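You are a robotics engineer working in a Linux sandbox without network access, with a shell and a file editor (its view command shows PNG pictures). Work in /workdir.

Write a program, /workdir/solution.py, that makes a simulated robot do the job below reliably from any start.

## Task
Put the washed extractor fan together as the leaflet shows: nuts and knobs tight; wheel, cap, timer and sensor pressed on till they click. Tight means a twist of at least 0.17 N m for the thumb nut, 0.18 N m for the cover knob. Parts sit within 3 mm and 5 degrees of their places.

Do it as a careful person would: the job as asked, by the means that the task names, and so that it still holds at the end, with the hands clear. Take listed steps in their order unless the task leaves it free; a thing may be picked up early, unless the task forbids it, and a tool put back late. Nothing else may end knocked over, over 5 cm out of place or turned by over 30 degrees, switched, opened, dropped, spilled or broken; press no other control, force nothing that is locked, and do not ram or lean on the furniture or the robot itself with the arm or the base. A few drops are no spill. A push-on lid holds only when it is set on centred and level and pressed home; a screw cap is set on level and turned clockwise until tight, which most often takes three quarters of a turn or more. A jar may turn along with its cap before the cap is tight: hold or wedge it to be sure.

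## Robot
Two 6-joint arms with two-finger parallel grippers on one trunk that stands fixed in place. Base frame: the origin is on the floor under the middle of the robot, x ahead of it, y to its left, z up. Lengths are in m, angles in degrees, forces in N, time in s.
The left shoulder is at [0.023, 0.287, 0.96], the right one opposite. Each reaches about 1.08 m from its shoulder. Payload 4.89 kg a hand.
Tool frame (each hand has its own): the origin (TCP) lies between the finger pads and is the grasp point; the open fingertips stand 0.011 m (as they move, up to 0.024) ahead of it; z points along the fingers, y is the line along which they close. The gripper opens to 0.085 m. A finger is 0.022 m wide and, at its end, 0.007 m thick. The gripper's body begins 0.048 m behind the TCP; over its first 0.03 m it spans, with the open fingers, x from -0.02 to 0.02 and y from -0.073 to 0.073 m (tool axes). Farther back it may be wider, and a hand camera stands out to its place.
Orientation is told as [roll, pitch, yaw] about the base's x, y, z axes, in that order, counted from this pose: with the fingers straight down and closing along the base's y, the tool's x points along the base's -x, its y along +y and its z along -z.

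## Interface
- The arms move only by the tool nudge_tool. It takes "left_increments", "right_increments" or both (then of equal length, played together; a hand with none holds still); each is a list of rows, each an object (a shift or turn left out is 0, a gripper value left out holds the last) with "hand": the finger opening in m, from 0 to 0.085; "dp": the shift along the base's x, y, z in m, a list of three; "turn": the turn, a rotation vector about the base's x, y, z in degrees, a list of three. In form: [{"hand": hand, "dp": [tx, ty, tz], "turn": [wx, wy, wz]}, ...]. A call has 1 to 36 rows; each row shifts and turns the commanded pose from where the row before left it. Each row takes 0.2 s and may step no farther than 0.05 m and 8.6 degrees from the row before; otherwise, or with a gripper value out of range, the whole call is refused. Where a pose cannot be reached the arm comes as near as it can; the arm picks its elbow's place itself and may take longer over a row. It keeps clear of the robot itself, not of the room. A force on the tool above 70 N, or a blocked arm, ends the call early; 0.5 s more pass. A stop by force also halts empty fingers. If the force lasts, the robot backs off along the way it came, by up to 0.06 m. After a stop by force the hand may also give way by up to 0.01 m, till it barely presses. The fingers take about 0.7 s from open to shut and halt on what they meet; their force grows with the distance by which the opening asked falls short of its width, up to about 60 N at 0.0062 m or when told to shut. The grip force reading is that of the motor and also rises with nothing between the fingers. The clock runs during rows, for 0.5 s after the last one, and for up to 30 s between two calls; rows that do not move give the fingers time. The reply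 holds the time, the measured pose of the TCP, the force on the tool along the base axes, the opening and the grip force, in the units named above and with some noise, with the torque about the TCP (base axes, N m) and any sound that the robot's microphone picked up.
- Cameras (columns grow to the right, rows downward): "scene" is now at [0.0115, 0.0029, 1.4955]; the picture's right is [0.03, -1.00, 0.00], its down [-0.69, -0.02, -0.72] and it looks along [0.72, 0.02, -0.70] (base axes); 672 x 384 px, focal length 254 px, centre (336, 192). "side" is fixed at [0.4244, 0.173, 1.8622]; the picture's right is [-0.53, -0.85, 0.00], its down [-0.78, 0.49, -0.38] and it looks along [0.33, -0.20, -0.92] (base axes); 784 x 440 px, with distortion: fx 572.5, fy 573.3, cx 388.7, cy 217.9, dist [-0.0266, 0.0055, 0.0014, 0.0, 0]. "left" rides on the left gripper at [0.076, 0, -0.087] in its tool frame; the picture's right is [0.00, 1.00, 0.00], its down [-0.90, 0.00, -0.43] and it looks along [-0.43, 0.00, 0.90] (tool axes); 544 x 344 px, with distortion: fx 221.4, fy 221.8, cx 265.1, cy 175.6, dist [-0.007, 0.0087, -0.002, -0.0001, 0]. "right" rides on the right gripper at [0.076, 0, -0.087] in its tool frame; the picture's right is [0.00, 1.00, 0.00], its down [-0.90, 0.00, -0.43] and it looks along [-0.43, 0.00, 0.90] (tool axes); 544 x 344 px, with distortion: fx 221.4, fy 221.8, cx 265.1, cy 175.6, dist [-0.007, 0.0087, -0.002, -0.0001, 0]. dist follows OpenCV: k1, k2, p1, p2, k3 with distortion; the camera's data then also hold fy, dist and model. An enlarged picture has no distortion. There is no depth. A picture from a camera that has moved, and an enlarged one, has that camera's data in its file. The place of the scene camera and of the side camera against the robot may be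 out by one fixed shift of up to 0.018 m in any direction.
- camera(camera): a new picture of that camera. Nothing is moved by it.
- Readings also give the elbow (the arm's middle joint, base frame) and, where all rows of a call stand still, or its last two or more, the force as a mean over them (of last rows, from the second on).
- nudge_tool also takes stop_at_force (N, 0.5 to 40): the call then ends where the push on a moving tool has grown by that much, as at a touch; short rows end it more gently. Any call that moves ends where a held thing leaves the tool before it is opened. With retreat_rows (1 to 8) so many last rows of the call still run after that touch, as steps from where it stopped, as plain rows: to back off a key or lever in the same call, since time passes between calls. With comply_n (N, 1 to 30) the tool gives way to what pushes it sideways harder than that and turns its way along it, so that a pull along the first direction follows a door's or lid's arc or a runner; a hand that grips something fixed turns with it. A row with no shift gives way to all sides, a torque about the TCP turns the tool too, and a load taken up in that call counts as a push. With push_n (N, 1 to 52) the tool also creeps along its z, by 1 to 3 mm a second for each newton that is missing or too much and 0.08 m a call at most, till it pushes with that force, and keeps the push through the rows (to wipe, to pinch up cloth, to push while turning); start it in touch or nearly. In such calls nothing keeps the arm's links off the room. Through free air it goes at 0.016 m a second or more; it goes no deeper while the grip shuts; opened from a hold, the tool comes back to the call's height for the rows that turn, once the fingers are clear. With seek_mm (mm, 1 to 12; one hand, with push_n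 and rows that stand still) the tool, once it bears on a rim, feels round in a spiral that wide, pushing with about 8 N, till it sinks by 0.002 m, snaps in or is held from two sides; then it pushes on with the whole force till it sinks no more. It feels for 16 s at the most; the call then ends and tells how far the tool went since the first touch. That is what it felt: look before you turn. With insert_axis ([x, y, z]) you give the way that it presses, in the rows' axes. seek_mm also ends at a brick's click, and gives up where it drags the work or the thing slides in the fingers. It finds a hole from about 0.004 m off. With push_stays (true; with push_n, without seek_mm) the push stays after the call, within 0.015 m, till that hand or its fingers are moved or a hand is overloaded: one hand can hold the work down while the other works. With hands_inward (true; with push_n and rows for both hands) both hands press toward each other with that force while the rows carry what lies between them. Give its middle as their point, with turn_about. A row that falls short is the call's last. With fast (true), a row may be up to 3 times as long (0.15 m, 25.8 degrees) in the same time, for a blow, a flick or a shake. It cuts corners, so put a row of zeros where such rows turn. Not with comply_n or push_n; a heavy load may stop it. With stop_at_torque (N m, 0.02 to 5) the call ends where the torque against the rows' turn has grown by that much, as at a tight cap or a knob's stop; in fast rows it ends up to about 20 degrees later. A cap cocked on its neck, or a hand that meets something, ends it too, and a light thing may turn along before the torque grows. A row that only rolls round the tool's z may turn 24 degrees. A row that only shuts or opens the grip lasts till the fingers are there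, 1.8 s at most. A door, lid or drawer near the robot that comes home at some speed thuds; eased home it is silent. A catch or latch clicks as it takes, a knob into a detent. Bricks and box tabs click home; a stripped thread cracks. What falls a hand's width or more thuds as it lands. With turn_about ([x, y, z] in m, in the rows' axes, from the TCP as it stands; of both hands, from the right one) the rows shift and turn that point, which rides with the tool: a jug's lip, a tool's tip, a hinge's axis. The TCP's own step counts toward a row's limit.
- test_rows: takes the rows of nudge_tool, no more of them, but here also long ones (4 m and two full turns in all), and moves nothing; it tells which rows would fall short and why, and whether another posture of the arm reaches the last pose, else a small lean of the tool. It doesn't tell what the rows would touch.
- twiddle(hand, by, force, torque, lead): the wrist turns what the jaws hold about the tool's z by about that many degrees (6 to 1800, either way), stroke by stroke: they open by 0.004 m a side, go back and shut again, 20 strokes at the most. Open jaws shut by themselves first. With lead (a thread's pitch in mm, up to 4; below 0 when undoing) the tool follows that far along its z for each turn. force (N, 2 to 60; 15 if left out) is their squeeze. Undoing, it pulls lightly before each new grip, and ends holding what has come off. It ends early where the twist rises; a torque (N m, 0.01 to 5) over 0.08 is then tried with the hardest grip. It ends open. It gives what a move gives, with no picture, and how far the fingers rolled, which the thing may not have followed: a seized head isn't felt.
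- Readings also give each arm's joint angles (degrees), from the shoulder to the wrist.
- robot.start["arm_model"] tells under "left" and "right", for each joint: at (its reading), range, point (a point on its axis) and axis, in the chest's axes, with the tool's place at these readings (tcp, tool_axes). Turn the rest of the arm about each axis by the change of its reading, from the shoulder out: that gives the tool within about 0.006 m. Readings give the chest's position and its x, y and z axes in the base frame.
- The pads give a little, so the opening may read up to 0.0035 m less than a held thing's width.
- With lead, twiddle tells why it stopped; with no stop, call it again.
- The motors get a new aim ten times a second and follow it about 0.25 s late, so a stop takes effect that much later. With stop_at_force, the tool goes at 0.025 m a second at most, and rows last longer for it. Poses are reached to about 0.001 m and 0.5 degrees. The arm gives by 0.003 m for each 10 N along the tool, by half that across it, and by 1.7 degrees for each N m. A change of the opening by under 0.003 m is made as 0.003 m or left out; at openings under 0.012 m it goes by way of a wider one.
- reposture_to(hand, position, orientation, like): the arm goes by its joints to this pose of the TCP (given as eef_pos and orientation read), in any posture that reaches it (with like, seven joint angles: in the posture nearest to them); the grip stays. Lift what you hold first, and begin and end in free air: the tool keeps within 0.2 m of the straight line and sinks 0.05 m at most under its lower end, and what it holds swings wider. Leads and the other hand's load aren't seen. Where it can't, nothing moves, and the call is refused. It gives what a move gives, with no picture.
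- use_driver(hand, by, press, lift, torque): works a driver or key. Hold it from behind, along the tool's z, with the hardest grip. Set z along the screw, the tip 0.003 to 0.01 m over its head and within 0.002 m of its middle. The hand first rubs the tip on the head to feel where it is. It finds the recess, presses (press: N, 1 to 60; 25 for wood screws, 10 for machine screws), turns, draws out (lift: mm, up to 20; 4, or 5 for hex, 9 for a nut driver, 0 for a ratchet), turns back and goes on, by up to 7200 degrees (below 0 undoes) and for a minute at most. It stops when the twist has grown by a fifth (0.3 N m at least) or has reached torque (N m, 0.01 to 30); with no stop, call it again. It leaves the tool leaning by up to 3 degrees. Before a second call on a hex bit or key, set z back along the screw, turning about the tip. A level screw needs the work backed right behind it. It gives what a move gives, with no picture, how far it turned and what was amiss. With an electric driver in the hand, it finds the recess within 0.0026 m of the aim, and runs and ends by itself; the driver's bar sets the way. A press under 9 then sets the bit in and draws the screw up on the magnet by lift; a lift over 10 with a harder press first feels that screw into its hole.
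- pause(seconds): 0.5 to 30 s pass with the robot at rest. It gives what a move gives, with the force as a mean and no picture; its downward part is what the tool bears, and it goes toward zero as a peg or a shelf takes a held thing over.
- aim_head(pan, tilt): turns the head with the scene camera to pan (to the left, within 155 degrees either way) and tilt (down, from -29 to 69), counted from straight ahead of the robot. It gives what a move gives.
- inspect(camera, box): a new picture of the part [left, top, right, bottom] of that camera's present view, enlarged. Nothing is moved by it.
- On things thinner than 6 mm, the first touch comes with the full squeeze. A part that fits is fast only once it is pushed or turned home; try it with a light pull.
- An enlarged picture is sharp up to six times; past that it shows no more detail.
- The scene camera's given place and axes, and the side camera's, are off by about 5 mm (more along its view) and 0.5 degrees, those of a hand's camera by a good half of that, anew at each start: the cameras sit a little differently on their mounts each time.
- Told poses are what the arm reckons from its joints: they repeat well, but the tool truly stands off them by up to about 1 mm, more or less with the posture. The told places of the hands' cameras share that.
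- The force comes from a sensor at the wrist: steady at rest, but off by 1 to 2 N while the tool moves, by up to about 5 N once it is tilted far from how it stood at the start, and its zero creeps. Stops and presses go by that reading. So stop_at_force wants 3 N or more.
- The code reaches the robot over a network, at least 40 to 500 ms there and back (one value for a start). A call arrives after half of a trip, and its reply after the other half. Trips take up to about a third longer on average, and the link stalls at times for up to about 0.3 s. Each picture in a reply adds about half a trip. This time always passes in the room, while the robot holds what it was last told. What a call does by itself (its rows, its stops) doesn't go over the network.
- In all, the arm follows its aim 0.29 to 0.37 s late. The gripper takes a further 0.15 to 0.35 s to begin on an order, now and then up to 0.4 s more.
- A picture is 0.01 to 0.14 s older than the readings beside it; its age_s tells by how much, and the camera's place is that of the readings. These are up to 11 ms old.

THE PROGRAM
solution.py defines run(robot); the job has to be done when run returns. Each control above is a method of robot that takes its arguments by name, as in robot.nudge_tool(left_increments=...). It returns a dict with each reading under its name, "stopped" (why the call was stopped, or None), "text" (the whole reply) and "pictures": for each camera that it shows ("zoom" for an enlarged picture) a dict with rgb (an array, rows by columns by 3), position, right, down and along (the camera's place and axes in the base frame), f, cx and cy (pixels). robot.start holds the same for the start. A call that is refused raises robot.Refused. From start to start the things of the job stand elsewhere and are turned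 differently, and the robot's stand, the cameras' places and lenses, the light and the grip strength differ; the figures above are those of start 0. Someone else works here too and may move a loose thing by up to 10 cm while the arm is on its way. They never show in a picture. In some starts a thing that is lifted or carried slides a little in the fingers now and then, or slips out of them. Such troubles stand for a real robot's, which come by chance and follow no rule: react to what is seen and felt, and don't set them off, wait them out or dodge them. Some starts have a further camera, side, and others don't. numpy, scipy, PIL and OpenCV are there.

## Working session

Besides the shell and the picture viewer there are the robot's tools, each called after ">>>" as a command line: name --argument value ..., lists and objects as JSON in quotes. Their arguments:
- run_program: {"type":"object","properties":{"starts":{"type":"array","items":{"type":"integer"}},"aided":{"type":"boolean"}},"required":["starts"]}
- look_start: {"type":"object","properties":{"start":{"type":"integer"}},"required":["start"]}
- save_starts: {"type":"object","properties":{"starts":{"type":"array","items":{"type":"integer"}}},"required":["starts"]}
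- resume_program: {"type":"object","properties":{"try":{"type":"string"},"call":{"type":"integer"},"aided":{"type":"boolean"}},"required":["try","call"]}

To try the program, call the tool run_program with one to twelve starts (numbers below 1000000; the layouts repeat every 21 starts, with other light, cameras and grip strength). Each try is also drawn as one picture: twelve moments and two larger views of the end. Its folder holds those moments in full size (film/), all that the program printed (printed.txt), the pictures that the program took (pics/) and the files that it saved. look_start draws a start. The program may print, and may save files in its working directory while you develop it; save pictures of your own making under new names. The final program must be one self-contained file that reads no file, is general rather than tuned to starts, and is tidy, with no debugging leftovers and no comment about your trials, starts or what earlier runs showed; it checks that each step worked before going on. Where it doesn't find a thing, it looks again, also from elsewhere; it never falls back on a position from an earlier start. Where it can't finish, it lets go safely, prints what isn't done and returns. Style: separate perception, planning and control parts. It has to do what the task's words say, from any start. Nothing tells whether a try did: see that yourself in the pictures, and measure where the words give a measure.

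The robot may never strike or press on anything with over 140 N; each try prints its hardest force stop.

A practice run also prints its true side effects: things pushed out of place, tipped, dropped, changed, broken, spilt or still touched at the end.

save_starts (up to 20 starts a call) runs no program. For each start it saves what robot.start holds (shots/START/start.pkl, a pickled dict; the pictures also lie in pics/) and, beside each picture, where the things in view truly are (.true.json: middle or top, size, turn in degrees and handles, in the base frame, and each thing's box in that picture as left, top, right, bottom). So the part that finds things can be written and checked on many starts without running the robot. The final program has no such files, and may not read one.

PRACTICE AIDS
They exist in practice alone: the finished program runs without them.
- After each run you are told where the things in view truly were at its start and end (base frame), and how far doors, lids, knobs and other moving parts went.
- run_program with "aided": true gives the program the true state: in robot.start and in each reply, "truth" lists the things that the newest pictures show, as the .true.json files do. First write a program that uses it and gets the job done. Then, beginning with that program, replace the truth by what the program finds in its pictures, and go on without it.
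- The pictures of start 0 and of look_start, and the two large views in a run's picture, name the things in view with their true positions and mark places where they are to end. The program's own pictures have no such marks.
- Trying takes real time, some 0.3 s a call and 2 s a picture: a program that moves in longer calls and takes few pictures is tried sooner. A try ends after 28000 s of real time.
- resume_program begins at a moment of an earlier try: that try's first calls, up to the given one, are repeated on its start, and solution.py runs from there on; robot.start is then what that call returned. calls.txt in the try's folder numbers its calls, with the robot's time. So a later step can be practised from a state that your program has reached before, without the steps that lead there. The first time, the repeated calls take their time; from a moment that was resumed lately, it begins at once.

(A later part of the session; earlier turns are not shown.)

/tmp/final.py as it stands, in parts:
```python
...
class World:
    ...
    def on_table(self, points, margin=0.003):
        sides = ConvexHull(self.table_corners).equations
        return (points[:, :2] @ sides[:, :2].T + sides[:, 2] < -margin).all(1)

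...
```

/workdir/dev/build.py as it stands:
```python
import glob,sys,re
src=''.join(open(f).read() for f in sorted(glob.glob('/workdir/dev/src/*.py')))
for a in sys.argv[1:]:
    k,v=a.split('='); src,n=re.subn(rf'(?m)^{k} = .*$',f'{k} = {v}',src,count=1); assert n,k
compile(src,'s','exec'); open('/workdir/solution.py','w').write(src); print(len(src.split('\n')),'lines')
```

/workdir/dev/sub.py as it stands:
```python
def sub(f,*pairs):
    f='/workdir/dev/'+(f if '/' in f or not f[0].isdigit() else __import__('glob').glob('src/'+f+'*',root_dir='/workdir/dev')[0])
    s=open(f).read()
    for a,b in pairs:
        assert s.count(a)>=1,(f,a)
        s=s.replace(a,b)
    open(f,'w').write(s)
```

```bash
cd /workdir/dev && cp -r src src_035 && python - <<'E'
from sub import sub
sub('40',('''    def on_table(self, points, margin=0.003):
''','''    def on_table(self, points, margin=-0.01):
        """Which points lie so far inside the table's outline, which is seen a little too small."""
'''))
E
python build.py ATTEMPTS=8 && python final.py
```

```text
2397 lines
2291 lines
used once: ['run']
debug words: ['time.']
```

>>> run_program --starts '[77,98,200,201,202,203,204,205,206,207,208,210]' --aided true

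```text
start 77: the program ran to its end; ended at 1339 s after 466 calls; force stops 0; side effects: none; picture: runs/036_start77/film.png
truly, at the start (base frame, m): fan motor middle [0.749, -0.333, 0.784], turned 59.0 degrees; filter cassette middle [0.738, -0.515, 0.765], turned 44.0 degrees; fan cover middle [0.792, 0.238, 0.798], turned -13.0 degrees; thumb nut middle [0.916, -0.278, 0.746], turned 150.0 degrees; thumb nut middle [0.617, -0.353, 0.746], turned 45.0 degrees; blower wheel middle [0.915, -0.432, 0.756], turned 6.0 degrees; shaft cap middle [0.572, -0.296, 0.746], turned -107.0 degrees; timer module middle [0.619, -0.172, 0.753], turned -49.0 degrees; humidity sensor middle [0.654, -0.063, 0.749], turned -134.0 degrees; cover knob middle [0.673, 0.088, 0.75], turned -38.0 degrees; cover knob middle [0.604, -0.1, 0.75], turned -172.0 degrees
truly, at the end (base frame, m): fan motor middle [0.765, -0.083, 0.808], turned 90.0 degrees; filter cassette middle [0.727, -0.152, 0.789], turned 90.0 degrees; fan cover middle [0.765, -0.1, 0.822], turned -90.0 degrees; thumb nut middle [0.807, -0.084, 0.803], turned 163.0 degrees; thumb nut middle [0.723, -0.084, 0.803], turned 32.0 degrees; blower wheel middle [0.765, -0.083, 0.829], turned 36.0 degrees; shaft cap middle [0.765, -0.083, 0.851], turned -16.0 degrees; timer module middle [0.815, -0.16, 0.781], turned -90.0 degrees; humidity sensor middle [0.817, -0.022, 0.781], turned 166.0 degrees; cover knob middle [0.765, -0.008, 0.873], turned -89.0 degrees; cover knob middle [0.765, -0.192, 0.873], turned 151.0 degrees
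Trying again: the thumb nut is not where it was
real 1403 cpu 78

start 98: the program ran to its end; ended at 1252 s after 455 calls; force stops 0; side effects: none; picture: runs/036_start98/film.png
truly, at the start (base frame, m): fan motor middle [0.749, -0.333, 0.784], turned 59.0 degrees; filter cassette middle [0.738, -0.515, 0.765], turned 44.0 degrees; fan cover middle [0.792, 0.238, 0.798], turned -13.0 degrees; thumb nut middle [0.916, -0.278, 0.746], turned 150.0 degrees; thumb nut middle [0.617, -0.353, 0.746], turned 45.0 degrees; blower wheel middle [0.915, -0.432, 0.756], turned 6.0 degrees; shaft cap middle [0.572, -0.296, 0.746], turned -107.0 degrees; timer module middle [0.619, -0.172, 0.753], turned -49.0 degrees; humidity sensor middle [0.654, -0.063, 0.749], turned -134.0 degrees; cover knob middle [0.673, 0.088, 0.75], turned -38.0 degrees; cover knob middle [0.604, -0.1, 0.75], turned -172.0 degrees
truly, at the end (base frame, m): fan motor middle [0.765, -0.084, 0.808], turned 90.0 degrees; filter cassette middle [0.728, -0.152, 0.789], turned 90.0 degrees; fan cover middle [0.764, -0.1, 0.822], turned -90.0 degrees; thumb nut middle [0.807, -0.084, 0.803], turned 164.0 degrees; thumb nut middle [0.723, -0.084, 0.803], turned 23.0 degrees; blower wheel middle [0.765, -0.084, 0.829], turned 36.0 degrees; shaft cap middle [0.765, -0.084, 0.851], turned -77.0 degrees; timer module middle [0.815, -0.16, 0.781], turned -90.0 degrees; humidity sensor middle [0.817, -0.022, 0.781], turned 164.0 degrees; cover knob middle [0.765, -0.008, 0.873], turned -82.0 degrees; cover knob middle [0.765, -0.192, 0.873], turned 129.0 degrees
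real 1273 cpu 77

start 200: the program ran to its end; ended at 1950 s after 623 calls; force stops 0; side effects: fan nose on the floor; picture: runs/036_start200/film.png
truly, at the start (base frame, m): fan motor middle [0.882, -0.151, 0.784], turned -79.0 degrees; filter cassette middle [0.89, -0.431, 0.765], turned 20.0 degrees; fan cover middle [0.876, 0.214, 0.798], turned -29.0 degrees; thumb nut middle [0.648, -0.367, 0.746], turned 131.0 degrees; thumb nut middle [0.661, 0.037, 0.746], turned 96.0 degrees; blower wheel middle [0.773, -0.296, 0.756], turned 32.0 degrees; shaft cap middle [0.639, -0.182, 0.746], turned -162.0 degrees; timer module middle [0.906, -0.069, 0.753], turned -116.0 degrees; humidity sensor middle [0.698, -0.169, 0.749], turned -115.0 degrees; cover knob middle [0.701, 0.356, 0.75], turned -177.0 degrees; cover knob middle [0.679, 0.266, 0.75], turned 145.0 degrees
truly, at the end (base frame, m): fan motor middle [0.764, 0.016, 0.808], turned -90.0 degrees; filter cassette middle [0.89, -0.431, 0.765], turned 20.0 degrees; fan cover middle [0.876, 0.214, 0.798], turned -29.0 degrees; thumb nut middle [0.723, 0.016, 0.803], turned 131.0 degrees; thumb nut middle [0.807, 0.016, 0.803], turned 74.0 degrees; blower wheel middle [0.764, 0.016, 0.829], turned 47.0 degrees; shaft cap middle [0.716, 0.053, 0.006], turned 170.0 degrees; timer module middle [0.906, -0.069, 0.753], turned -116.0 degrees; humidity sensor middle [0.698, -0.169, 0.749], turned -115.0 degrees; cover knob middle [0.701, 0.356, 0.75], turned -177.0 degrees; cover knob middle [0.679, 0.266, 0.75], turned 145.0 degrees
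Trying again: the thumb nut is not where it was
Trying again: something slipped from the right hand
Trying again: the cap is nowhere to be seen
Trying again: the cap is nowhere to be seen
Trying again: the cap is nowhere to be seen
Trying again: the cap is nowhere to be seen
Trying again: the cap is nowhere to be seen
Trying again: the cap is nowhere to be seen
Giving up: the cap is nowhere to be seen. Not fitted: cap, sensor, timer, filter, cover, knob, knob.
real 1822 cpu 133

start 201: the program ran to its end; ended at 1338 s after 456 calls; force stops 0; side effects: none; picture: runs/036_start201/film.png
truly, at the start (base frame, m): fan motor middle [0.907, -0.049, 0.784], turned 130.0 degrees; filter cassette middle [0.734, -0.426, 0.765], turned 155.0 degrees; fan cover middle [0.836, 0.367, 0.798], turned -80.0 degrees; thumb nut middle [0.593, 0.017, 0.746], turned -24.0 degrees; thumb nut middle [0.628, -0.267, 0.746], turned -7.0 degrees; blower wheel middle [0.913, -0.268, 0.756], turned -34.0 degrees; shaft cap middle [0.814, -0.316, 0.746], turned 76.0 degrees; timer module middle [0.767, -0.254, 0.753], turned 42.0 degrees; humidity sensor middle [0.629, -0.045, 0.749], turned 117.0 degrees; cover knob middle [0.692, -0.175, 0.75], turned -152.0 degrees; cover knob middle [0.624, 0.206, 0.75], turned 45.0 degrees
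truly, at the end (base frame, m): fan motor middle [0.765, 0.016, 0.808], turned 91.0 degrees; filter cassette middle [0.727, -0.052, 0.789], turned -90.0 degrees; fan cover middle [0.764, 0.001, 0.822], turned -90.0 degrees; thumb nut middle [0.807, 0.016, 0.803], turned -46.0 degrees; thumb nut middle [0.723, 0.016, 0.803], turned -24.0 degrees; blower wheel middle [0.765, 0.016, 0.829], turned -18.0 degrees; shaft cap middle [0.765, 0.016, 0.851], turned 92.0 degrees; timer module middle [0.815, -0.06, 0.781], turned -90.0 degrees; humidity sensor middle [0.817, 0.078, 0.781], turned 45.0 degrees; cover knob middle [0.765, -0.092, 0.873], turned 150.0 degrees; cover knob middle [0.765, 0.092, 0.873], turned 23.0 degrees
real 1337 cpu 81

start 202: the program ran to its end; ended at 1293 s after 444 calls; force stops 0; side effects: none; picture: runs/036_start202/film.png
truly, at the start (base frame, m): fan motor middle [0.95, -0.077, 0.784], turned 159.0 degrees; filter cassette middle [0.658, -0.094, 0.765], turned 59.0 degrees; fan cover middle [0.819, 0.425, 0.798], turned 163.0 degrees; thumb nut middle [0.605, -0.024, 0.746], turned 23.0 degrees; thumb nut middle [0.708, -0.321, 0.746], turned 165.0 degrees; blower wheel middle [0.899, -0.317, 0.756], turned -128.0 degrees; shaft cap middle [0.73, -0.169, 0.746], turned -108.0 degrees; timer module middle [0.899, 0.141, 0.753], turned -169.0 degrees; humidity sensor middle [0.876, -0.165, 0.749], turned -82.0 degrees; cover knob middle [0.728, 0.258, 0.75], turned 180.0 degrees; cover knob middle [0.633, 0.108, 0.75], turned -52.0 degrees
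truly, at the end (base frame, m): fan motor middle [0.765, 0.116, 0.808], turned 90.0 degrees; filter cassette middle [0.727, 0.048, 0.789], turned 90.0 degrees; fan cover middle [0.764, 0.101, 0.822], turned 90.0 degrees; thumb nut middle [0.807, 0.116, 0.803], turned 13.0 degrees; thumb nut middle [0.723, 0.116, 0.803], turned 157.0 degrees; blower wheel middle [0.765, 0.116, 0.829], turned -98.0 degrees; shaft cap middle [0.765, 0.116, 0.851], turned -93.0 degrees; timer module middle [0.815, 0.04, 0.781], turned -90.0 degrees; humidity sensor middle [0.817, 0.178, 0.781], turned -105.0 degrees; cover knob middle [0.765, 0.192, 0.873], turned -135.0 degrees; cover knob middle [0.765, 0.008, 0.873], turned -76.0 degrees
real 1315 cpu 84

start 203: the program ran to its end; ended at 1723 s after 577 calls; force stops 0; side effects: fan nose on the floor; picture: runs/036_start203/film.png
truly, at the start (base frame, m): fan motor middle [0.749, -0.333, 0.784], turned 59.0 degrees; filter cassette middle [0.738, -0.515, 0.765], turned 44.0 degrees; fan cover middle [0.792, 0.238, 0.798], turned -13.0 degrees; thumb nut middle [0.916, -0.278, 0.746], turned 150.0 degrees; thumb nut middle [0.617, -0.353, 0.746], turned 45.0 degrees; blower wheel middle [0.915, -0.432, 0.756], turned 6.0 degrees; shaft cap middle [0.572, -0.296, 0.746], turned -107.0 degrees; timer module middle [0.619, -0.172, 0.753], turned -49.0 degrees; humidity sensor middle [0.654, -0.063, 0.749], turned -134.0 degrees; cover knob middle [0.673, 0.088, 0.75], turned -38.0 degrees; cover knob middle [0.604, -0.1, 0.75], turned -172.0 degrees
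truly, at the end (base frame, m): fan motor middle [0.765, -0.084, 0.808], turned 90.0 degrees; filter cassette middle [0.738, -0.515, 0.765], turned 44.0 degrees; fan cover middle [0.792, 0.238, 0.798], turned -13.0 degrees; thumb nut middle [0.807, -0.084, 0.803], turned 134.0 degrees; thumb nut middle [0.723, -0.084, 0.803], turned 21.0 degrees; blower wheel middle [0.765, -0.084, 0.829], turned 34.0 degrees; shaft cap middle [0.871, -0.655, 0.009], turned -161.0 degrees; timer module middle [0.619, -0.172, 0.753], turned -49.0 degrees; humidity sensor middle [0.654, -0.063, 0.749], turned -134.0 degrees; cover knob middle [0.673, 0.088, 0.75], turned -38.0 degrees; cover knob middle [0.604, -0.1, 0.75], turned -172.0 degrees
Trying again: something slipped from the right hand
Trying again: the cap is nowhere to be seen
Trying again: the cap is nowhere to be seen
Trying again: the cap is nowhere to be seen
Trying again: the cap is nowhere to be seen
Trying again: the cap is nowhere to be seen
Trying again: the cap is nowhere to be seen
Giving up: the cap is nowhere to be seen. Not fitted: cap, sensor, timer, filter, cover, knob, knob.
real 1667 cpu 101

start 204: the program ran to its end; ended at 1240 s after 472 calls; force stops 0; side effects: none; picture: runs/036_start204/film.png
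truly, at the start (base frame, m): fan motor middle [0.737, -0.53, 0.784], turned -92.0 degrees; filter cassette middle [0.787, -0.458, 0.765], turned -42.0 degrees; fan cover middle [0.867, 0.264, 0.798], turned 107.0 degrees; thumb nut middle [0.721, -0.227, 0.746], turned -54.0 degrees; thumb nut middle [0.748, -0.113, 0.746], turned 69.0 degrees; blower wheel middle [0.939, -0.435, 0.756], turned 7.0 degrees; shaft cap middle [0.858, -0.495, 0.746], turned 123.0 degrees; timer module middle [0.836, -0.3, 0.753], turned 2.0 degrees; humidity sensor middle [0.893, -0.254, 0.749], turned 92.0 degrees; cover knob middle [0.763, 0.098, 0.75], turned 119.0 degrees; cover knob middle [0.718, 0.23, 0.75], turned -36.0 degrees
truly, at the end (base frame, m): fan motor middle [0.865, -0.084, 0.808], turned -90.0 degrees; filter cassette middle [0.828, -0.151, 0.789], turned 90.0 degrees; fan cover middle [0.865, -0.1, 0.822], turned 90.0 degrees; thumb nut middle [0.823, -0.084, 0.803], turned -68.0 degrees; thumb nut middle [0.907, -0.084, 0.803], turned 44.0 degrees; blower wheel middle [0.865, -0.084, 0.829], turned 37.0 degrees; shaft cap middle [0.865, -0.084, 0.851], turned 79.0 degrees; timer module middle [0.915, -0.16, 0.781], turned -90.0 degrees; humidity sensor middle [0.917, -0.022, 0.781], turned -133.0 degrees; cover knob middle [0.865, -0.008, 0.873], turned 112.0 degrees; cover knob middle [0.865, -0.192, 0.873], turned -97.0 degrees
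real 1383 cpu 91

start 205: the program ran to its end; ended at 1233 s after 456 calls; force stops 0; side effects: none; picture: runs/036_start205/film.png
truly, at the start (base frame, m): fan motor middle [0.901, -0.175, 0.784], turned -58.0 degrees; filter cassette middle [0.861, -0.363, 0.765], turned -104.0 degrees; fan cover middle [0.888, 0.283, 0.798], turned 165.0 degrees; thumb nut middle [0.645, -0.322, 0.746], turned -2.0 degrees; thumb nut middle [0.786, -0.227, 0.746], turned 163.0 degrees; blower wheel middle [0.717, -0.544, 0.756], turned 128.0 degrees; shaft cap middle [0.61, -0.16, 0.746], turned -83.0 degrees; timer module middle [0.781, -0.381, 0.753], turned -151.0 degrees; humidity sensor middle [0.716, -0.236, 0.749], turned 3.0 degrees; cover knob middle [0.676, 0.187, 0.75], turned -119.0 degrees; cover knob middle [0.946, -0.025, 0.75], turned 18.0 degrees
truly, at the end (base frame, m): fan motor middle [0.765, -0.034, 0.808], turned -91.0 degrees; filter cassette middle [0.727, -0.102, 0.789], turned -90.0 degrees; fan cover middle [0.764, -0.049, 0.822], turned 90.0 degrees; thumb nut middle [0.723, -0.034, 0.803], turned -10.0 degrees; thumb nut middle [0.807, -0.034, 0.803], turned 161.0 degrees; blower wheel middle [0.765, -0.034, 0.829], turned 158.0 degrees; shaft cap middle [0.765, -0.034, 0.851], turned -83.0 degrees; timer module middle [0.815, -0.11, 0.781], turned -90.0 degrees; humidity sensor middle [0.817, 0.028, 0.781], turned -150.0 degrees; cover knob middle [0.765, 0.042, 0.873], turned -132.0 degrees; cover knob middle [0.765, -0.142, 0.873], turned -53.0 degrees
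real 1245 cpu 85

start 206: the program ran to its end; ended at 1339 s after 480 calls; force stops 0; side effects: none; picture: runs/036_start206/film.png
truly, at the start (base frame, m): fan motor middle [0.933, 0.017, 0.784], turned 86.0 degrees; filter cassette middle [0.599, -0.233, 0.765], turned 38.0 degrees; fan cover middle [0.774, 0.297, 0.798], turned 94.0 degrees; thumb nut middle [0.871, -0.285, 0.746], turned -156.0 degrees; thumb nut middle [0.884, -0.204, 0.746], turned 140.0 degrees; blower wheel middle [0.738, -0.21, 0.756], turned -25.0 degrees; shaft cap middle [0.669, -0.006, 0.746], turned 151.0 degrees; timer module middle [0.691, -0.442, 0.753], turned 111.0 degrees; humidity sensor middle [0.799, -0.33, 0.749], turned 12.0 degrees; cover knob middle [0.638, 0.306, 0.75], turned -139.0 degrees; cover knob middle [0.607, 0.156, 0.75], turned -50.0 degrees
truly, at the end (base frame, m): fan motor middle [0.764, 0.016, 0.808], turned 90.0 degrees; filter cassette middle [0.727, -0.051, 0.789], turned 90.0 degrees; fan cover middle [0.765, 0.0, 0.822], turned 90.0 degrees; thumb nut middle [0.723, 0.016, 0.803], turned -170.0 degrees; thumb nut middle [0.807, 0.016, 0.803], turned 131.0 degrees; blower wheel middle [0.764, 0.016, 0.829], turned 6.0 degrees; shaft cap middle [0.764, 0.016, 0.851], turned -180.0 degrees; timer module middle [0.815, -0.06, 0.781], turned -90.0 degrees; humidity sensor middle [0.817, 0.078, 0.781], turned -101.0 degrees; cover knob middle [0.765, -0.092, 0.873], turned 167.0 degrees; cover knob middle [0.765, 0.092, 0.873], turned -68.0 degrees
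real 1323 cpu 101

start 207: the program ran to its end; ended at 1375 s after 468 calls; force stops 0; side effects: none; picture: runs/036_start207/film.png
truly, at the start (base frame, m): fan motor middle [0.75, -0.116, 0.784], turned -74.0 degrees; filter cassette middle [0.644, -0.069, 0.765], turned 85.0 degrees; fan cover middle [0.804, 0.478, 0.798], turned -5.0 degrees; thumb nut middle [0.671, -0.349, 0.746], turned -70.0 degrees; thumb nut middle [0.77, -0.046, 0.746], turned 100.0 degrees; blower wheel middle [0.968, 0.077, 0.756], turned -111.0 degrees; shaft cap middle [0.883, -0.278, 0.746], turned -142.0 degrees; timer module middle [0.905, -0.208, 0.753], turned 34.0 degrees; humidity sensor middle [0.632, -0.254, 0.749], turned -152.0 degrees; cover knob middle [0.63, 0.083, 0.75], turned 161.0 degrees; cover knob middle [0.668, 0.277, 0.75], turned -83.0 degrees
truly, at the end (base frame, m): fan motor middle [0.764, 0.116, 0.808], turned -90.0 degrees; filter cassette middle [0.728, 0.048, 0.789], turned 90.0 degrees; fan cover middle [0.765, 0.1, 0.822], turned -90.0 degrees; thumb nut middle [0.723, 0.116, 0.803], turned -86.0 degrees; thumb nut middle [0.807, 0.116, 0.803], turned 37.0 degrees; blower wheel middle [0.764, 0.116, 0.829], turned -92.0 degrees; shaft cap middle [0.764, 0.116, 0.851], turned 130.0 degrees; timer module middle [0.815, 0.04, 0.781], turned -90.0 degrees; humidity sensor middle [0.817, 0.178, 0.781], turned 77.0 degrees; cover knob middle [0.765, 0.008, 0.873], turned 131.0 degrees; cover knob middle [0.765, 0.192, 0.873], turned -109.0 degrees
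Trying again: the cover is not where it was
real 1386 cpu 102

start 208: the program ran to its end; ended at 1402 s after 452 calls; force stops 0; side effects: none; picture: runs/036_start208/film.png
truly, at the start (base frame, m): fan motor middle [0.895, -0.093, 0.784], turned -24.0 degrees; filter cassette middle [0.61, -0.133, 0.765], turned 177.0 degrees; fan cover middle [0.775, 0.416, 0.798], turned -91.0 degrees; thumb nut middle [0.747, -0.234, 0.746], turned -123.0 degrees; thumb nut middle [0.669, -0.061, 0.746], turned -32.0 degrees; blower wheel middle [0.908, -0.294, 0.756], turned 164.0 degrees; shaft cap middle [0.626, -0.364, 0.746], turned 68.0 degrees; timer module middle [0.624, 0.009, 0.753], turned 53.0 degrees; humidity sensor middle [0.616, -0.218, 0.749], turned 6.0 degrees; cover knob middle [0.645, 0.078, 0.75], turned 144.0 degrees; cover knob middle [0.617, 0.136, 0.75], turned -60.0 degrees
truly, at the end (base frame, m): fan motor middle [0.765, 0.116, 0.808], turned -90.0 degrees; filter cassette middle [0.727, 0.048, 0.789], turned -90.0 degrees; fan cover middle [0.765, 0.099, 0.822], turned 90.0 degrees; thumb nut middle [0.723, 0.116, 0.803], turned -139.0 degrees; thumb nut middle [0.807, 0.116, 0.803], turned -45.0 degrees; blower wheel middle [0.764, 0.116, 0.829], turned -166.0 degrees; shaft cap middle [0.764, 0.116, 0.851], turned 112.0 degrees; timer module middle [0.815, 0.04, 0.781], turned -90.0 degrees; humidity sensor middle [0.817, 0.178, 0.781], turned -154.0 degrees; cover knob middle [0.765, 0.008, 0.873], turned 118.0 degrees; cover knob middle [0.765, 0.192, 0.873], turned -77.0 degrees
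Trying again: the sensor is not where it was
real 1403 cpu 104

start 210: the program ran to its end; ended at 1435 s after 499 calls; force stops 0; side effects: none; picture: runs/036_start210/film.png
truly, at the start (base frame, m): fan motor middle [0.851, -0.19, 0.784], turned -162.0 degrees; filter cassette middle [0.786, -0.395, 0.765], turned -123.0 degrees; fan cover middle [0.875, 0.325, 0.798], turned 43.0 degrees; thumb nut middle [0.777, -0.188, 0.746], turned 57.0 degrees; thumb nut middle [0.909, -0.283, 0.746], turned -103.0 degrees; blower wheel middle [0.651, -0.225, 0.756], turned 5.0 degrees; shaft cap middle [0.809, -0.313, 0.746], turned -147.0 degrees; timer module middle [0.662, -0.13, 0.753], turned 66.0 degrees; humidity sensor middle [0.669, -0.359, 0.749], turned 5.0 degrees; cover knob middle [0.688, 0.341, 0.75], turned -52.0 degrees; cover knob middle [0.703, 0.245, 0.75], turned 160.0 degrees
truly, at the end (base frame, m): fan motor middle [0.815, 0.016, 0.808], turned -90.0 degrees; filter cassette middle [0.777, -0.052, 0.789], turned -90.0 degrees; fan cover middle [0.815, 0.001, 0.822], turned -90.0 degrees; thumb nut middle [0.857, 0.016, 0.803], turned 74.0 degrees; thumb nut middle [0.773, 0.016, 0.803], turned -130.0 degrees; blower wheel middle [0.815, 0.016, 0.829], turned 35.0 degrees; shaft cap middle [0.815, 0.016, 0.851], turned -102.0 degrees; timer module middle [0.865, -0.06, 0.781], turned 91.0 degrees; humidity sensor middle [0.867, 0.078, 0.781], turned -120.0 degrees; cover knob middle [0.815, -0.092, 0.873], turned -107.0 degrees; cover knob middle [0.815, 0.092, 0.873], turned 139.0 degrees
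Trying again: something slipped from the right hand
Trying again: something slipped from the right hand
Trying again: the cap is not where it was
real 1463 cpu 116
```

```bash
cd /workdir/runs && for s in 200 203 210; do echo "=== $s"; n=$(grep -n "slipped" 036_start$s/trace.txt | head -1 | cut -d: -f1); sed -n "$((n-14)),$((n+8))p" 036_start$s/trace.txt | cut -c1-230; done
```

```text
=== 200
    [53] left 798.80 3 {'push_n': 43, 'insert_axis': [0, 0, -1]} [0.7646 0.0148 0.869 ] [  0.3  -0.1 -44.8] F [-10.7   4.8  42.5] T 0.02 gap 12.80 heard: snap
    [53] left 801.40 5 {'push_n': 3, 'insert_axis': [0, 0, -1]} [0.7649 0.015  0.8693] [  0.1   0.  -44.8] F [-1.   1.5  3.9] T -0.01 gap 13.30
[53] pressed to 0.30 True
  [54] align [-0.11 -0.01] support 0.76 evidence 189.98 bias [ 0.1508 -0.3357  0.8   ]
  [54] seated wheel [-0.15 -0.22 -0.57 -0.23  0.18  0.01] height -0.57 support 0.81 share 0.68
[54] DONE wheel -0.57 806.30
[54] plan cap right cost 0.50 gap 28.00 grasp [ 0.  0.  0. 15.] to [0.7638 0.0145 0.845 ] [ 0.    0.    0.   15.22] True
    [55] confirm cap score 0.78 shown 1.00 support 0.83 share 0.80 moved [ 0.69 -0.1 ]
    [55] confirm sensor score 0.92 shown 1.00 support 0.82 share 0.65 moved [ 0.77 -0.85]
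  [56] measure cap support 0.91 share 0.80 moved [ 0.01 -0.16] turn -0.00
[56] plan cap right cost 0.15 gap 28.00 grasp [  0.   0.   0. 120.] to [0.7638 0.0145 0.845 ] [ 0.    0.    0.   15.22] True
  [57] measure cap support 0.96 share 0.80 moved [-0.32  0.58] turn -0.00
    [57] right 830.90 6 {'stop_at_force': 5} [ 0.6398 -0.1826  0.7658] [ -0.3   0.2 119.9] F [-0.2  1.   0.2] T 0.02 gap 27.50
    [57] right 838.20 23  [0.6775 0.0002 0.8934] [ 0.   0.2 41.4] F [ 0.6  1.  -0.1] T 0.00 gap 0.00 stopped in row 15: the held thing left the tool
Trying again: something slipped from the right hand
    [57] right 843.00 19  [0.6776 0.0002 0.9805] [  0.1  -0.1 143.8] F [-0.2  0.9 -0.3] T 0.00 gap 0.00 heard: thud, thud
    [60] confirm timer score 0.80 shown 1.00 support 0.89 share 0.87 moved [-0.26 -1.29]
    [60] confirm sensor score 0.90 shown 1.00 support 0.75 share 0.68 moved [-1.89 -2.76]
  [60] suspects cap []
  [63] suspects cap []
  [63] examine cap [0.7636 0.014  0.847 ] down [ 0.6177 -0.0634 -0.7839] low 96.76 support 0.46 share 0.65 evidence 15.84
  [63] examine cap [0.7636 0.014  0.847 ] down [ 0.6164 -0.0664 -0.7846] low 96.77 support 0.46 share 0.65 evidence 15.42
  [63] examine cap [0.7637 0.0147 0.8469] down [ 0.4661 -0.0324 -0.8841] low 97.36 support 0.47 share 0.59 evidence 14.93
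=== 203
[47] pressed to 0.70 True
  [48] align [-0.01  0.05] support 0.82 evidence 145.18 bias [-0.7752  0.5011  0.1   ]
  [48] seated wheel [-0.23 -0.05 -3.27 -0.19  0.03  0.01] height -0.27 support 0.81 share 0.68
[48] DONE wheel -0.27 719.80
[48] plan cap right cost 0.50 gap 28.00 grasp [0. 0. 0. 0.] to [ 0.7643 -0.0843  0.845 ] [ 0.    0.    0.   15.26] True
    [49] confirm timer score 0.82 shown 1.00 support 0.78 share 1.00 moved [ 0.09 -0.28]
    [49] confirm cap score 0.74 shown 1.00 support 0.81 share 0.80 moved [-0.31 -0.58]
    [49] confirm sensor score 0.81 shown 0.99 support 0.63 share 0.62 moved [-3.74 -0.74]
    [49] confirm knob score 0.75 shown 1.00 support 0.79 share 0.67 moved [ 1.45 -1.39]
  [50] measure cap support 0.90 share 0.80 moved [-0.13 -0.06] turn -0.00
[50] plan cap right cost 0.50 gap 28.00 grasp [0. 0. 0. 0.] to [ 0.7643 -0.0843  0.845 ] [ 0.    0.    0.   15.26] True
  [51] measure cap support 0.93 share 0.80 moved [0.48 0.11] turn -0.00
    [51] right 741.60 6 {'stop_at_force': 5} [ 0.5721 -0.2959  0.7668] [-0.2  0.   0. ] F [-0.8 -0.1  0. ] T 0.01 gap 28.40
    [51] right 748.40 20  [ 0.6819 -0.1762  0.8825] [0.  0.1 8.6] F [-1.1 -0.5 -0.1] T -0.01 gap 0.00 stopped in row 11: the held thing left the tool
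Trying again: something slipped from the right hand
    [51] right 753.80 22  [ 0.682  -0.1761  0.98  ] [ -0.2   0.  129.8] F [-0.6 -0.3 -0.6] T 0.00 gap 0.00 heard: thud, thud
    [54] confirm timer score 0.74 shown 1.00 support 0.83 share 0.96 moved [-0.6   1.49]
    [54] confirm sensor score 0.77 shown 1.00 support 0.68 share 0.65 moved [-0.37  0.16]
    [54] confirm knob score 0.75 shown 1.00 support 0.75 share 0.66 moved [0.12 1.07]
  [54] suspects cap []
    [64] confirm cover score 0.94 shown 1.00 support 0.92 share 0.64 moved [-0.92  1.  ]
    [64] confirm timer score 0.87 shown 1.00 support 0.74 share 1.00 moved [ 0.7  -0.77]
    [64] confirm sensor score 0.75 shown 1.00 support 0.63 share 0.66 moved [-0.26  0.71]
=== 210
  [21] calibrate [-1.01 -3.43 -0.96  0.11 -0.15 -0.24 -0.55 -0.14  0.49] support 0.81
    [23] left 140.50 12 {'stop_at_force': 4} [0.7548 0.065  0.7874] [  0.    0.  -17.5] F [0.9 0.1 0.8] T 0.01 gap 0.00 stopped in row 9: 
  [23] calibrate [ 0.41 -0.3   0.54 -0.   -0.12  0.2   0.02  0.01 -0.23] support 0.79
  [23] mount [-0.6  -3.73 -0.42] [ 0.111  -0.2729 -0.0327] bias [0.5325 0.1342 0.6   ] plate [0.8152 0.     0.764 ] 0.08
[23] plan motor right cost 0.52 gap 26.00 grasp [  0.     0.     0.   -28.35] to [0.8152 0.016  0.764 ] [ 0.    0.    0.   45.08] True
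    [24] confirm cap score 0.71 shown 1.00 support 0.75 share 0.80 moved [-4.14  6.18]
    [24] confirm thumb nut score 0.89 shown 1.00 support 0.87 share 0.53 moved [-4.29  1.73]
    [24] confirm filter score 0.90 shown 1.00 support 0.80 share 0.74 moved [-2.4   1.19]
    [24] confirm motor score 0.86 shown 1.00 support 0.68 share 0.63 moved [-3.81  1.78]
  [25] measure motor support 0.79 share 0.63 moved [-0.09 -0.18] turn -0.14
[25] plan motor right cost 0.52 gap 26.00 grasp [  0.     0.     0.   -27.53] to [0.8152 0.016  0.764 ] [ 0.    0.    0.   45.08] True
  [26] measure motor support 0.77 share 0.59 moved [ 0.1  -0.12] turn -0.03
    [26] right 163.40 17 {'stop_at_force': 5} [ 0.8512 -0.1908  0.7997] [  0.2  -0.2 -27.5] F [0.3 0.1 0. ] T 0.01 gap 25.90
    [26] right 168.70 23  [ 0.7131 -0.1204  0.8538] [-0.2 -0.4  4.8] F [ 0.5 -0.4  0. ] T 0.00 gap 0.00 stopped in row 10: the held thing left the tool
Trying again: something slipped from the right hand
    [29] confirm wheel score 0.94 shown 1.00 support 0.82 share 0.82 moved [-2.01 -1.04]
    [29] confirm timer score 0.66 shown 1.00 support 0.90 share 0.86 moved [-2.09 -2.49]
    [29] confirm cap score 0.64 shown 1.00 support 0.70 share 0.80 moved [-0.21 -0.1 ]
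    [29] confirm thumb nut score 0.07 shown 1.00 support 0.40 share 0.52 moved [-9.11 -8.1 ]
    [29] confirm sensor score 0.90 shown 1.00 support 0.72 share 0.66 moved [-4.6   5.74]
  [29] found thumb nut [ 0.7788 -0.2073  0.7465] 0.27
  [29] suspects motor [[0.356, -0.214, 0.865], [0.282, -0.224, 0.825], [0.775, -0.158, 0.745], [0.207, -0.252, 0.785], [0.533, -0.075, 0.745], [0.188, -0.326, 0.815]]
  [32] suspects motor [[0.768, -0.155, 0.759]]
```

```bash
cd /workdir/dev && cat src/60_arm.py src/70_skills.py
```

```text
# ======================================================================================
# Control: one arm
# ======================================================================================

MOST_ROWS, ROW_SHIFT, ROW_TURN = 36, 0.049, 8.5
STILL = {"dp": [0, 0, 0]}


class Arm:
    """Moves one arm and keeps its latest readings. load is the thing that it holds;
    heard_click tells that a catch has taken and has not popped open since."""

    def __init__(self, robot, side):
        self.robot, self.side, self.reply = robot, side, robot.start
        chest = pose(robot.start["chest position"], np.array(robot.start["chest axes"]).T)
        self.linkage = Linkage(robot.start["arm_model"][side], chest)
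        self.outward = np.sign(self.linkage.base[1])
        self.eye = Eye(robot, self)
        self.load, self.heard_click = None, False

    def reading(self, name):
        return np.array(self.reply[f"{self.side}_{name}"], float)

    @property
    def tool(self):
        rotation = Rotation.from_euler("xyz", self.reading("orientation"), degrees=True).as_matrix()
        return pose(self.reading("eef_pos") + self.eye.bias, rotation @ TOOL_DOWN)

    @property
    def gap(self):
        return float(self.reading("finger_gap"))

    def play(self, rows, **options):
        """Run rows, in as many calls as it takes; tells whether something stopped them."""
        for first in range(0, len(rows), MOST_ROWS):
            increments = {f"{self.side}_increments": rows[first:first + MOST_ROWS]}
            try:
                self.reply = self.robot.nudge_tool(**increments, **options)
            except self.robot.Refused as refusal:
                raise Setback(f"a move was refused: {refusal}") from refusal
            for sound in re.findall("snap|click|pop", " ".join(re.findall("heard:.*", self.reply["text"]))):
                self.heard_click = sound != "pop"
            notes = [re.sub(r" \((left|right) hand\)|; the commanded.*|the force on the tool changed by as much as was asked", "", l)[:260] for l in self.reply["text"].split("\n") if not l.startswith(("left_", "right_", "chest", "head ", "clock", "left joints", "right joints"))]
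            trace(3 - bool(notes or options), self.side, self.reply["clock"], len(rows), options or '', self.tool[:3, 3], self.reading("orientation"), 'F', self.reading("force"), 'T', self.reading("wrist_torque")[2], 'gap', self.gap / MM, *notes)
            if self.load and "left the tool" in (self.reply["stopped"] or ""):
                raise Setback(f"something slipped from the {self.side} hand")
            if self.reply["stopped"]:
                return True
        return False

    @staticmethod
    def rows(poses):
        """The rows that lead through some poses, none of them longer than a row may be."""
        rows = []
        for a, b in zip(poses, poses[1:]):
            shift, rotation = b[:3, 3] - a[:3, 3], turn_vector(b[:3, :3] @ a[:3, :3].T)
            count = math.ceil(max(np.linalg.norm(shift) / ROW_SHIFT, np.linalg.norm(rotation) / ROW_TURN, 1))
            rows += [{"dp": (shift / count).tolist(), "turn": (rotation / count).tolist()}] * count
        return rows

    def rows_to(self, target, step):
        return self.rows(self.linkage.between(self.tool, target, step, TURN_STEP))

    def miss(self, target):
        """The distance and the angle by which the tool is off a pose."""
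        off = inverse(target) @ self.tool
        return np.linalg.norm(off[:3, 3]), np.linalg.norm(turn_vector(off[:3, :3]))

    def follow(self, poses, gap=None, gap_at=0):
        """Go through free air along poses that begin with the present one, changing the gap at one of them."""
        change = [{"hand": gap}, STILL, STILL] if gap is not None and abs(gap - self.gap) > 0.0015 else []
        stopped = self.play(self.rows(poses[:gap_at + 1]) + change + self.rows(poses[gap_at:]) + [STILL])
        distance, angle = self.miss(poses[-1])
        if stopped or distance > 0.006 or angle > 4:
            raise Setback(f"the {self.side} arm fell short ({self.reply['stopped'] or 'out of reach'})")

    def glide(self, target, step=0.02):
        self.follow(self.linkage.between(self.tool, target, step, TURN_STEP))

    def settle(self, target, within=0.3 * MM):
        """Get to a pose close by as exactly as the joints allow."""
        for _ in range(5):
            distance, angle = self.miss(target)
            if math.hypot(*(self.tool - target)[:2, 3]) < within and distance < 0.001 and angle < 0.4:
                return
            self.glide(target, step=0.01)

    def feel(self, target, force, step=0.002):
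        """Go slowly to a pose; tells whether the tool touched something on the way."""
        return self.play(self.rows_to(target, step) + [STILL], stop_at_force=force)

    def back_off(self):
        """Rise till the arm, which gives under a push, is free again."""
        self.play([{"dp": [0, 0, 0.015]}] * 2 + [STILL])

    def set_gap(self, gap):
        self.play([{"hand": float(np.clip(gap, 0, WIDEST_GAP))}, STILL, STILL])


# ======================================================================================
# Control: skills
# ======================================================================================

PRESS_FORCES = (18, 26, 34, 43, 52)
THREAD_PITCH = 1 * MM
ROLL_STEP = 24
HOME_MM, CLICKED_MM = 2, 1
DRAG_FORCE = 4
DOWNWARD = [0, 0, -1]


def holds(arm, width):
    return -0.0045 < arm.gap - width < 0.002


def take(hands, thing, seat):
    """Pick a loose thing up in a way that suits its next move, and give the plan of that move;
    None if it cannot be picked up as it lies."""
    world = hands.world
    for attempt in range(5):
        plan = hands.planner(thing).transfer(world.seat_poses(seat))
        if plan is None and attempt:
            return None
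        if plan is None:
            if not hands.examine(thing, thing.middle):
                raise Setback(f"the {thing.kind.name} is not where it was")
            continue
        arm, grasp, gap = plan.arm, thing.pose @ plan.grasp, plan.gap
        trace(0, 'plan', thing.kind.name, arm.side, 'cost', plan.cost, 'gap', gap / MM, 'grasp', arm.linkage.tilt_and_yaw(grasp), 'to', plan.goal[:3, 3], arm.linkage.tilt_and_yaw(plan.goal @ plan.grasp), plan.seats)
        if not attempt:
            hands.look_at_loose(arm, thing, arm.linkage.tilt_and_yaw(grasp)[3], gap)
            continue
        lowest = apply(grasp, gripper_shape(round(gap / MM)).corners)[:, 2].min()
        above = UP * (thing.corners[:, 2].max() + 0.01 - lowest)
        hands.travel(arm, arm.linkage.leaned(shifted(grasp, above), 0.003), gap)
        world.measure(thing, arm.eye.zoom(thing.corners, 0.008))
        if np.linalg.norm((thing.pose @ plan.grasp - grasp)[:3, 3]) < 2.5 * MM and \
                angle_between((thing.pose @ plan.grasp)[:3, 1], grasp[:3, 1]) < 8:
            grab(arm, thing, thing.pose @ plan.grasp, above, plan.width)
            return plan
    raise Setback(f"the {thing.kind.name} does not hold still")


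def grab(arm, thing, grasp, above, width):
    arm.settle(arm.linkage.leaned(shifted(grasp, above), 0.003), within=0.8 * MM)
    if arm.feel(grasp, 5, step=0.004):
        raise Setback(f"the fingers met something on their way to the {thing.kind.name}")
    arm.set_gap(0)
    if not holds(arm, width):
        raise Setback(f"the fingers did not close on the {thing.kind.name}")
    closed_on = inverse(arm.tool) @ grasp
    arm.load, thing.held = thing, pose(closed_on[:3, 3] * (1, 0, 1)) @ inverse(grasp) @ thing.pose


def drag(hands, thing):
    """Draw a thing out of a tight spot with the fingertips pressed lightly on it."""
    arm, tool, shift = hands.planner(thing).drag()
    trace(0, 'drag', thing.kind.name, arm.side, thing.middle, arm.linkage.tilt_and_yaw(tool), shift)
    hands.travel(arm, arm.linkage.leaned(shifted(tool, UP * 0.01), 0.003), 0)
    arm.settle(arm.linkage.leaned(shifted(tool, UP * 0.005), 0.003), within=0.8 * MM)
    thing.lost = thing.fallen = True
    if arm.feel(shifted(tool, -UP * 0.004), 3):
        arm.play(arm.rows_to(shifted(arm.tool, shift), 0.004), push_n=DRAG_FORCE, insert_axis=DOWNWARD)
        thing.pose = shifted(thing.pose, shift)
    arm.back_off()


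def let_go(arm, thing, where):
    thing.pose, thing.held, arm.load = where, None, None
    arm.set_gap(open_gap(arm.gap + MM))


def tool_for(thing, goal, height):
    """The pose of the tool with a held thing so many mm above a goal."""
    return shifted(goal, UP * height * MM) @ inverse(thing.held)


def height_over(arm, thing, goal):
    return ((arm.tool @ thing.held)[2, 3] - goal[2, 3]) / MM


def lower_onto_table(hands, arm, thing, goal, start):
    """From so many mm up, lower a held thing till it or nearly the fingers touch, and let go."""
    end = max(hover(tool_for(thing, goal, 0), open_gap(arm.gap), hands.world.floor) / MM, -8)
    arm.glide(tool_for(thing, goal, max(start, end)))
    arm.feel(tool_for(thing, goal, end), 3.5, step=0.0015)
    thing.lost = thing.fallen = thing.fallen or abs(height_over(arm, thing, goal)) > 3
    let_go(arm, thing, goal)


def set_down(hands, arm, thing, goal):
    hands.carry(arm, thing, tool_for(thing, goal, 22))
    hands.world.measure_held(thing, arm.eye.zoom(apply(arm.tool @ thing.held, thing.kind.shape.corners), 0.008))
    lower_onto_table(hands, arm, thing, goal, 8)


def put_aside(hands, arm, thing):
    """Put a thing on the table when it is not known how it sits in the fingers."""
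    goal = hands.planner(thing).way_down(arm)
    hands.carry(arm, thing, tool_for(thing, goal, 50))
    thing.fallen = True
    lower_onto_table(hands, arm, thing, goal, 50)


def push_till_click(arm, thing):
    """Push straight down on a part, harder step by step, till it clicks; then ease off."""
    for force in PRESS_FORCES:
        if arm.heard_click or arm.play([STILL] * 3, push_n=force, insert_axis=DOWNWARD):
            break
    arm.play([STILL] * 5, push_n=3, insert_axis=DOWNWARD)
    thing.clicked = arm.heard_click


def insert(hands, arm, thing, seat, goal):
    """Slip a held part into its seat, as far as it goes lightly, and let go of it. A part with a
    long snap is pushed home first, while the pads cushion the jolt."""
    world = hands.world
    hands.carry(arm, thing, tool_for(thing, goal, seat.entry + 10))
    arm.heard_click = False
    for _ in range(3):
        corners = np.vstack([apply(at, thing.kind.shape.corners) for at in (goal, arm.tool @ thing.held)])
        picture = arm.eye.zoom(corners, 0.012)
        world.measure_held(thing, picture)
        world.align(picture, thing)
        arm.settle(tool_for(thing, goal, seat.entry + 3))
        arm.feel(tool_for(thing, goal, -3), 6)
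        trace(0, 'inserted to', height_over(arm, thing, goal), 'off', ((arm.tool @ thing.held) - goal)[:2, 3] / MM)
        if height_over(arm, thing, goal) > seat.slip:
            arm.play([STILL] * 2, push_n=10, seek_mm=4, insert_axis=DOWNWARD)
            trace(0, 'sought to', height_over(arm, thing, goal), 'off', ((arm.tool @ thing.held) - goal)[:2, 3] / MM)
        if height_over(arm, thing, goal) <= seat.slip:
            if seat.long_snap:
                push_till_click(arm, thing)
            let_go(arm, thing, shifted(goal, UP * max(height_over(arm, thing, goal), 0) * MM))
            thing.fixed = True
            return
        arm.glide(arm.linkage.leaned(tool_for(thing, goal, seat.entry + 10), 0.003), step=0.01)
    raise Setback(f"the {thing.kind.name} does not go into its seat")


def height_in_seat(hands, arm, thing, seat, most):
    """How many mm a part stands above its seat, as a hand sees it from where it is; or as it shows
    from all round, if it seems to lean or to stand higher than at most."""
    world, start, gap = hands.world, arm.tool, arm.gap
    home = world.seat_poses(seat)[0, 2, 3]
    if not world.measure_seated(thing, seat, hands.look_at_seated(arm, thing)) or thing.pose[2, 3] - home > most * MM:
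        if not hands.examine(thing, thing.middle) or world.pose_in_seat(thing, seat) is None:
            thing.fixed, thing.clicked, thing.fallen = False, False, True
            raise Setback(f"the {thing.kind.name} does not stand in its seat")
        thing.pose = world.pose_in_seat(thing, seat)
        hands.travel(arm, start, gap)
    return (thing.pose[2, 3] - home) / MM


def check_home(hands, thing, seat):
    """Make sure that a part is right down in its seat."""
    arm = hands.working
    spot = np.r_[thing.pose[:2, 3], thing.corners[:, 2].max() + 0.055]
    hands.travel(arm, arm.linkage.leaned(pose(spot, arm.tool[:3, :3])), max(arm.gap, 0.03))
    height = height_in_seat(hands, arm, thing, seat, HOME_MM)
    trace(0, 'DONE', thing.kind.name, height, hands.working.reply["clock"])
    if height > HOME_MM:
        thing.clicked = False
        raise Setback(f"the {thing.kind.name} stands {height:.1f} mm above its seat")
    thing.pose = shifted(thing.pose, -UP * height * MM)


def press(hands, thing, seat):
    """Press a part with the fingertips till it clicks, or shows that it has clicked before."""
    gap, home = seat.press_gap * MM, hands.world.seat_poses(seat)[0]
    top = home[:3, 3] + UP * (thing.kind.shape.corners[:, 2].max() + tip_reach(gap))
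    yaws = heading(thing.pose[:3, 0]) + (np.array(CROSSWISE) if thing.kind.period else np.arange(0, 360, 15))
    arm, tool = hands.planner(thing).upright_tool(top, gap, yaws)
    hands.travel(arm, arm.linkage.leaned(shifted(tool, UP * (seat.slip + 8) * MM), 0.003), gap)
    arm.settle(shifted(tool, UP * (seat.slip + 3) * MM), within=0.6 * MM)
    arm.heard_click = False
    if arm.feel(shifted(tool, -UP * 0.005), 4):
        push_till_click(arm, thing)
    felt = (arm.tool - tool)[2, 3] / MM
    trace(0, 'pressed to', felt, thing.clicked)
    arm.back_off()
    thing.clicked = arm.heard_click
    if not thing.clicked:
        hands.travel(arm, arm.linkage.leaned(shifted(tool, UP * 0.035), 0.003), 0.03)
        height = height_in_seat(hands, arm, thing, seat, seat.slip)
        if max(height, felt) > CLICKED_MM:
            raise Setback(f"the {thing.kind.name} does not click and stands {height:.1f} mm above its seat")


def twist_rows(angle, step):
    """Rows that turn the tool clockwise, seen from above, and follow the thread down."""
    count = math.ceil(abs(angle) / step)
    return [{"turn": [0, 0, -angle / count], "dp": [0, 0, -THREAD_PITCH * angle / count / 360]}] * count


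def run_down(arm, width, stroke, turns):
    """Spin a nut down in light strokes; tells whether it came to bear."""
    cycle = ([{"hand": width - 0.0017}] + [STILL] * 2 + twist_rows(stroke, ROLL_STEP) + [STILL]
             + [{"hand": width + 0.008}] + [STILL] * 2 + twist_rows(-stroke, ROLL_STEP) + [STILL])
    per_call = max(MOST_ROWS // len(cycle), 1)
    for _ in range(math.ceil(turns * 360 / stroke / per_call)):
        if arm.play(cycle * per_call, stop_at_torque=0.12):
            return True
    return False


def tighten(arm, torque, room):
    """Turn a nut with the hardest grip, by so many degrees at most; gives the greatest twist felt."""
    arm.set_gap(0)
    rest, greatest = arm.reading("wrist_torque")[2], 0.0
    for _ in range(int(room / 4)):
        arm.play(twist_rows(4, 4) + [STILL] * 2)
        twist = arm.reading("wrist_torque")[2] - rest
        greatest = max(greatest, twist)
        if twist > torque or twist < greatest - 0.15:
            break
    return greatest


def screw(hands, thing, seat):
    """Run a nut or knob down its thread and tighten it well beyond the torque asked for."""
    hold, home = thing.kind.grips[0], hands.world.seat_poses(seat)[0]
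    gap = hold.width + 0.008
    spot = home[:3, 3] + UP * (hold.lowest + 0.003 + tip_reach(hold.width))
    arm, first, last = hands.planner(thing).sweep(spot, gap)
    bearing = False
    for _ in range(6):
        hands.travel(arm, arm.linkage.leaned(pose(spot + UP * 0.035, tool_rotation(first - 15)), 0.003), gap)
        height = height_in_seat(hands, arm, thing, seat, seat.slip) * MM
        yaw = first - (first - heading(thing.pose[:3, :3] @ hold.across)) % 30
        tool = pose(spot, tool_rotation(yaw))
        arm.settle(arm.linkage.leaned(shifted(tool, UP * 0.02), 0.003))
        if arm.feel(tool, 5, step=0.004):
            raise Setback(f"the fingers met something on their way to the {thing.kind.name}")
        trace(0, 'screw', thing.kind.name, 'height', height / MM, 'yaw', yaw, 'to', last)
        if bearing and height < 3.5 * MM:
            twist = tighten(arm, 2.5 * seat.torque, 48)
            arm.set_gap(gap)
            trace(0, 'twist', twist)
            if twist > 1.7 * seat.torque:
                thing.pose[2, 3] = home[2, 3]
                return
            bearing = twist > 0.1
        else:
            bearing = run_down(arm, hold.width, min((yaw - last) // 30 * 30, 300), max(height, 0) / THREAD_PITCH + 2)
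            arm.set_gap(gap)
        arm.glide(arm.linkage.leaned(shifted(arm.tool, UP * 0.035), 0.003))
    raise Setback(f"the {thing.kind.name} does not get tight")
```

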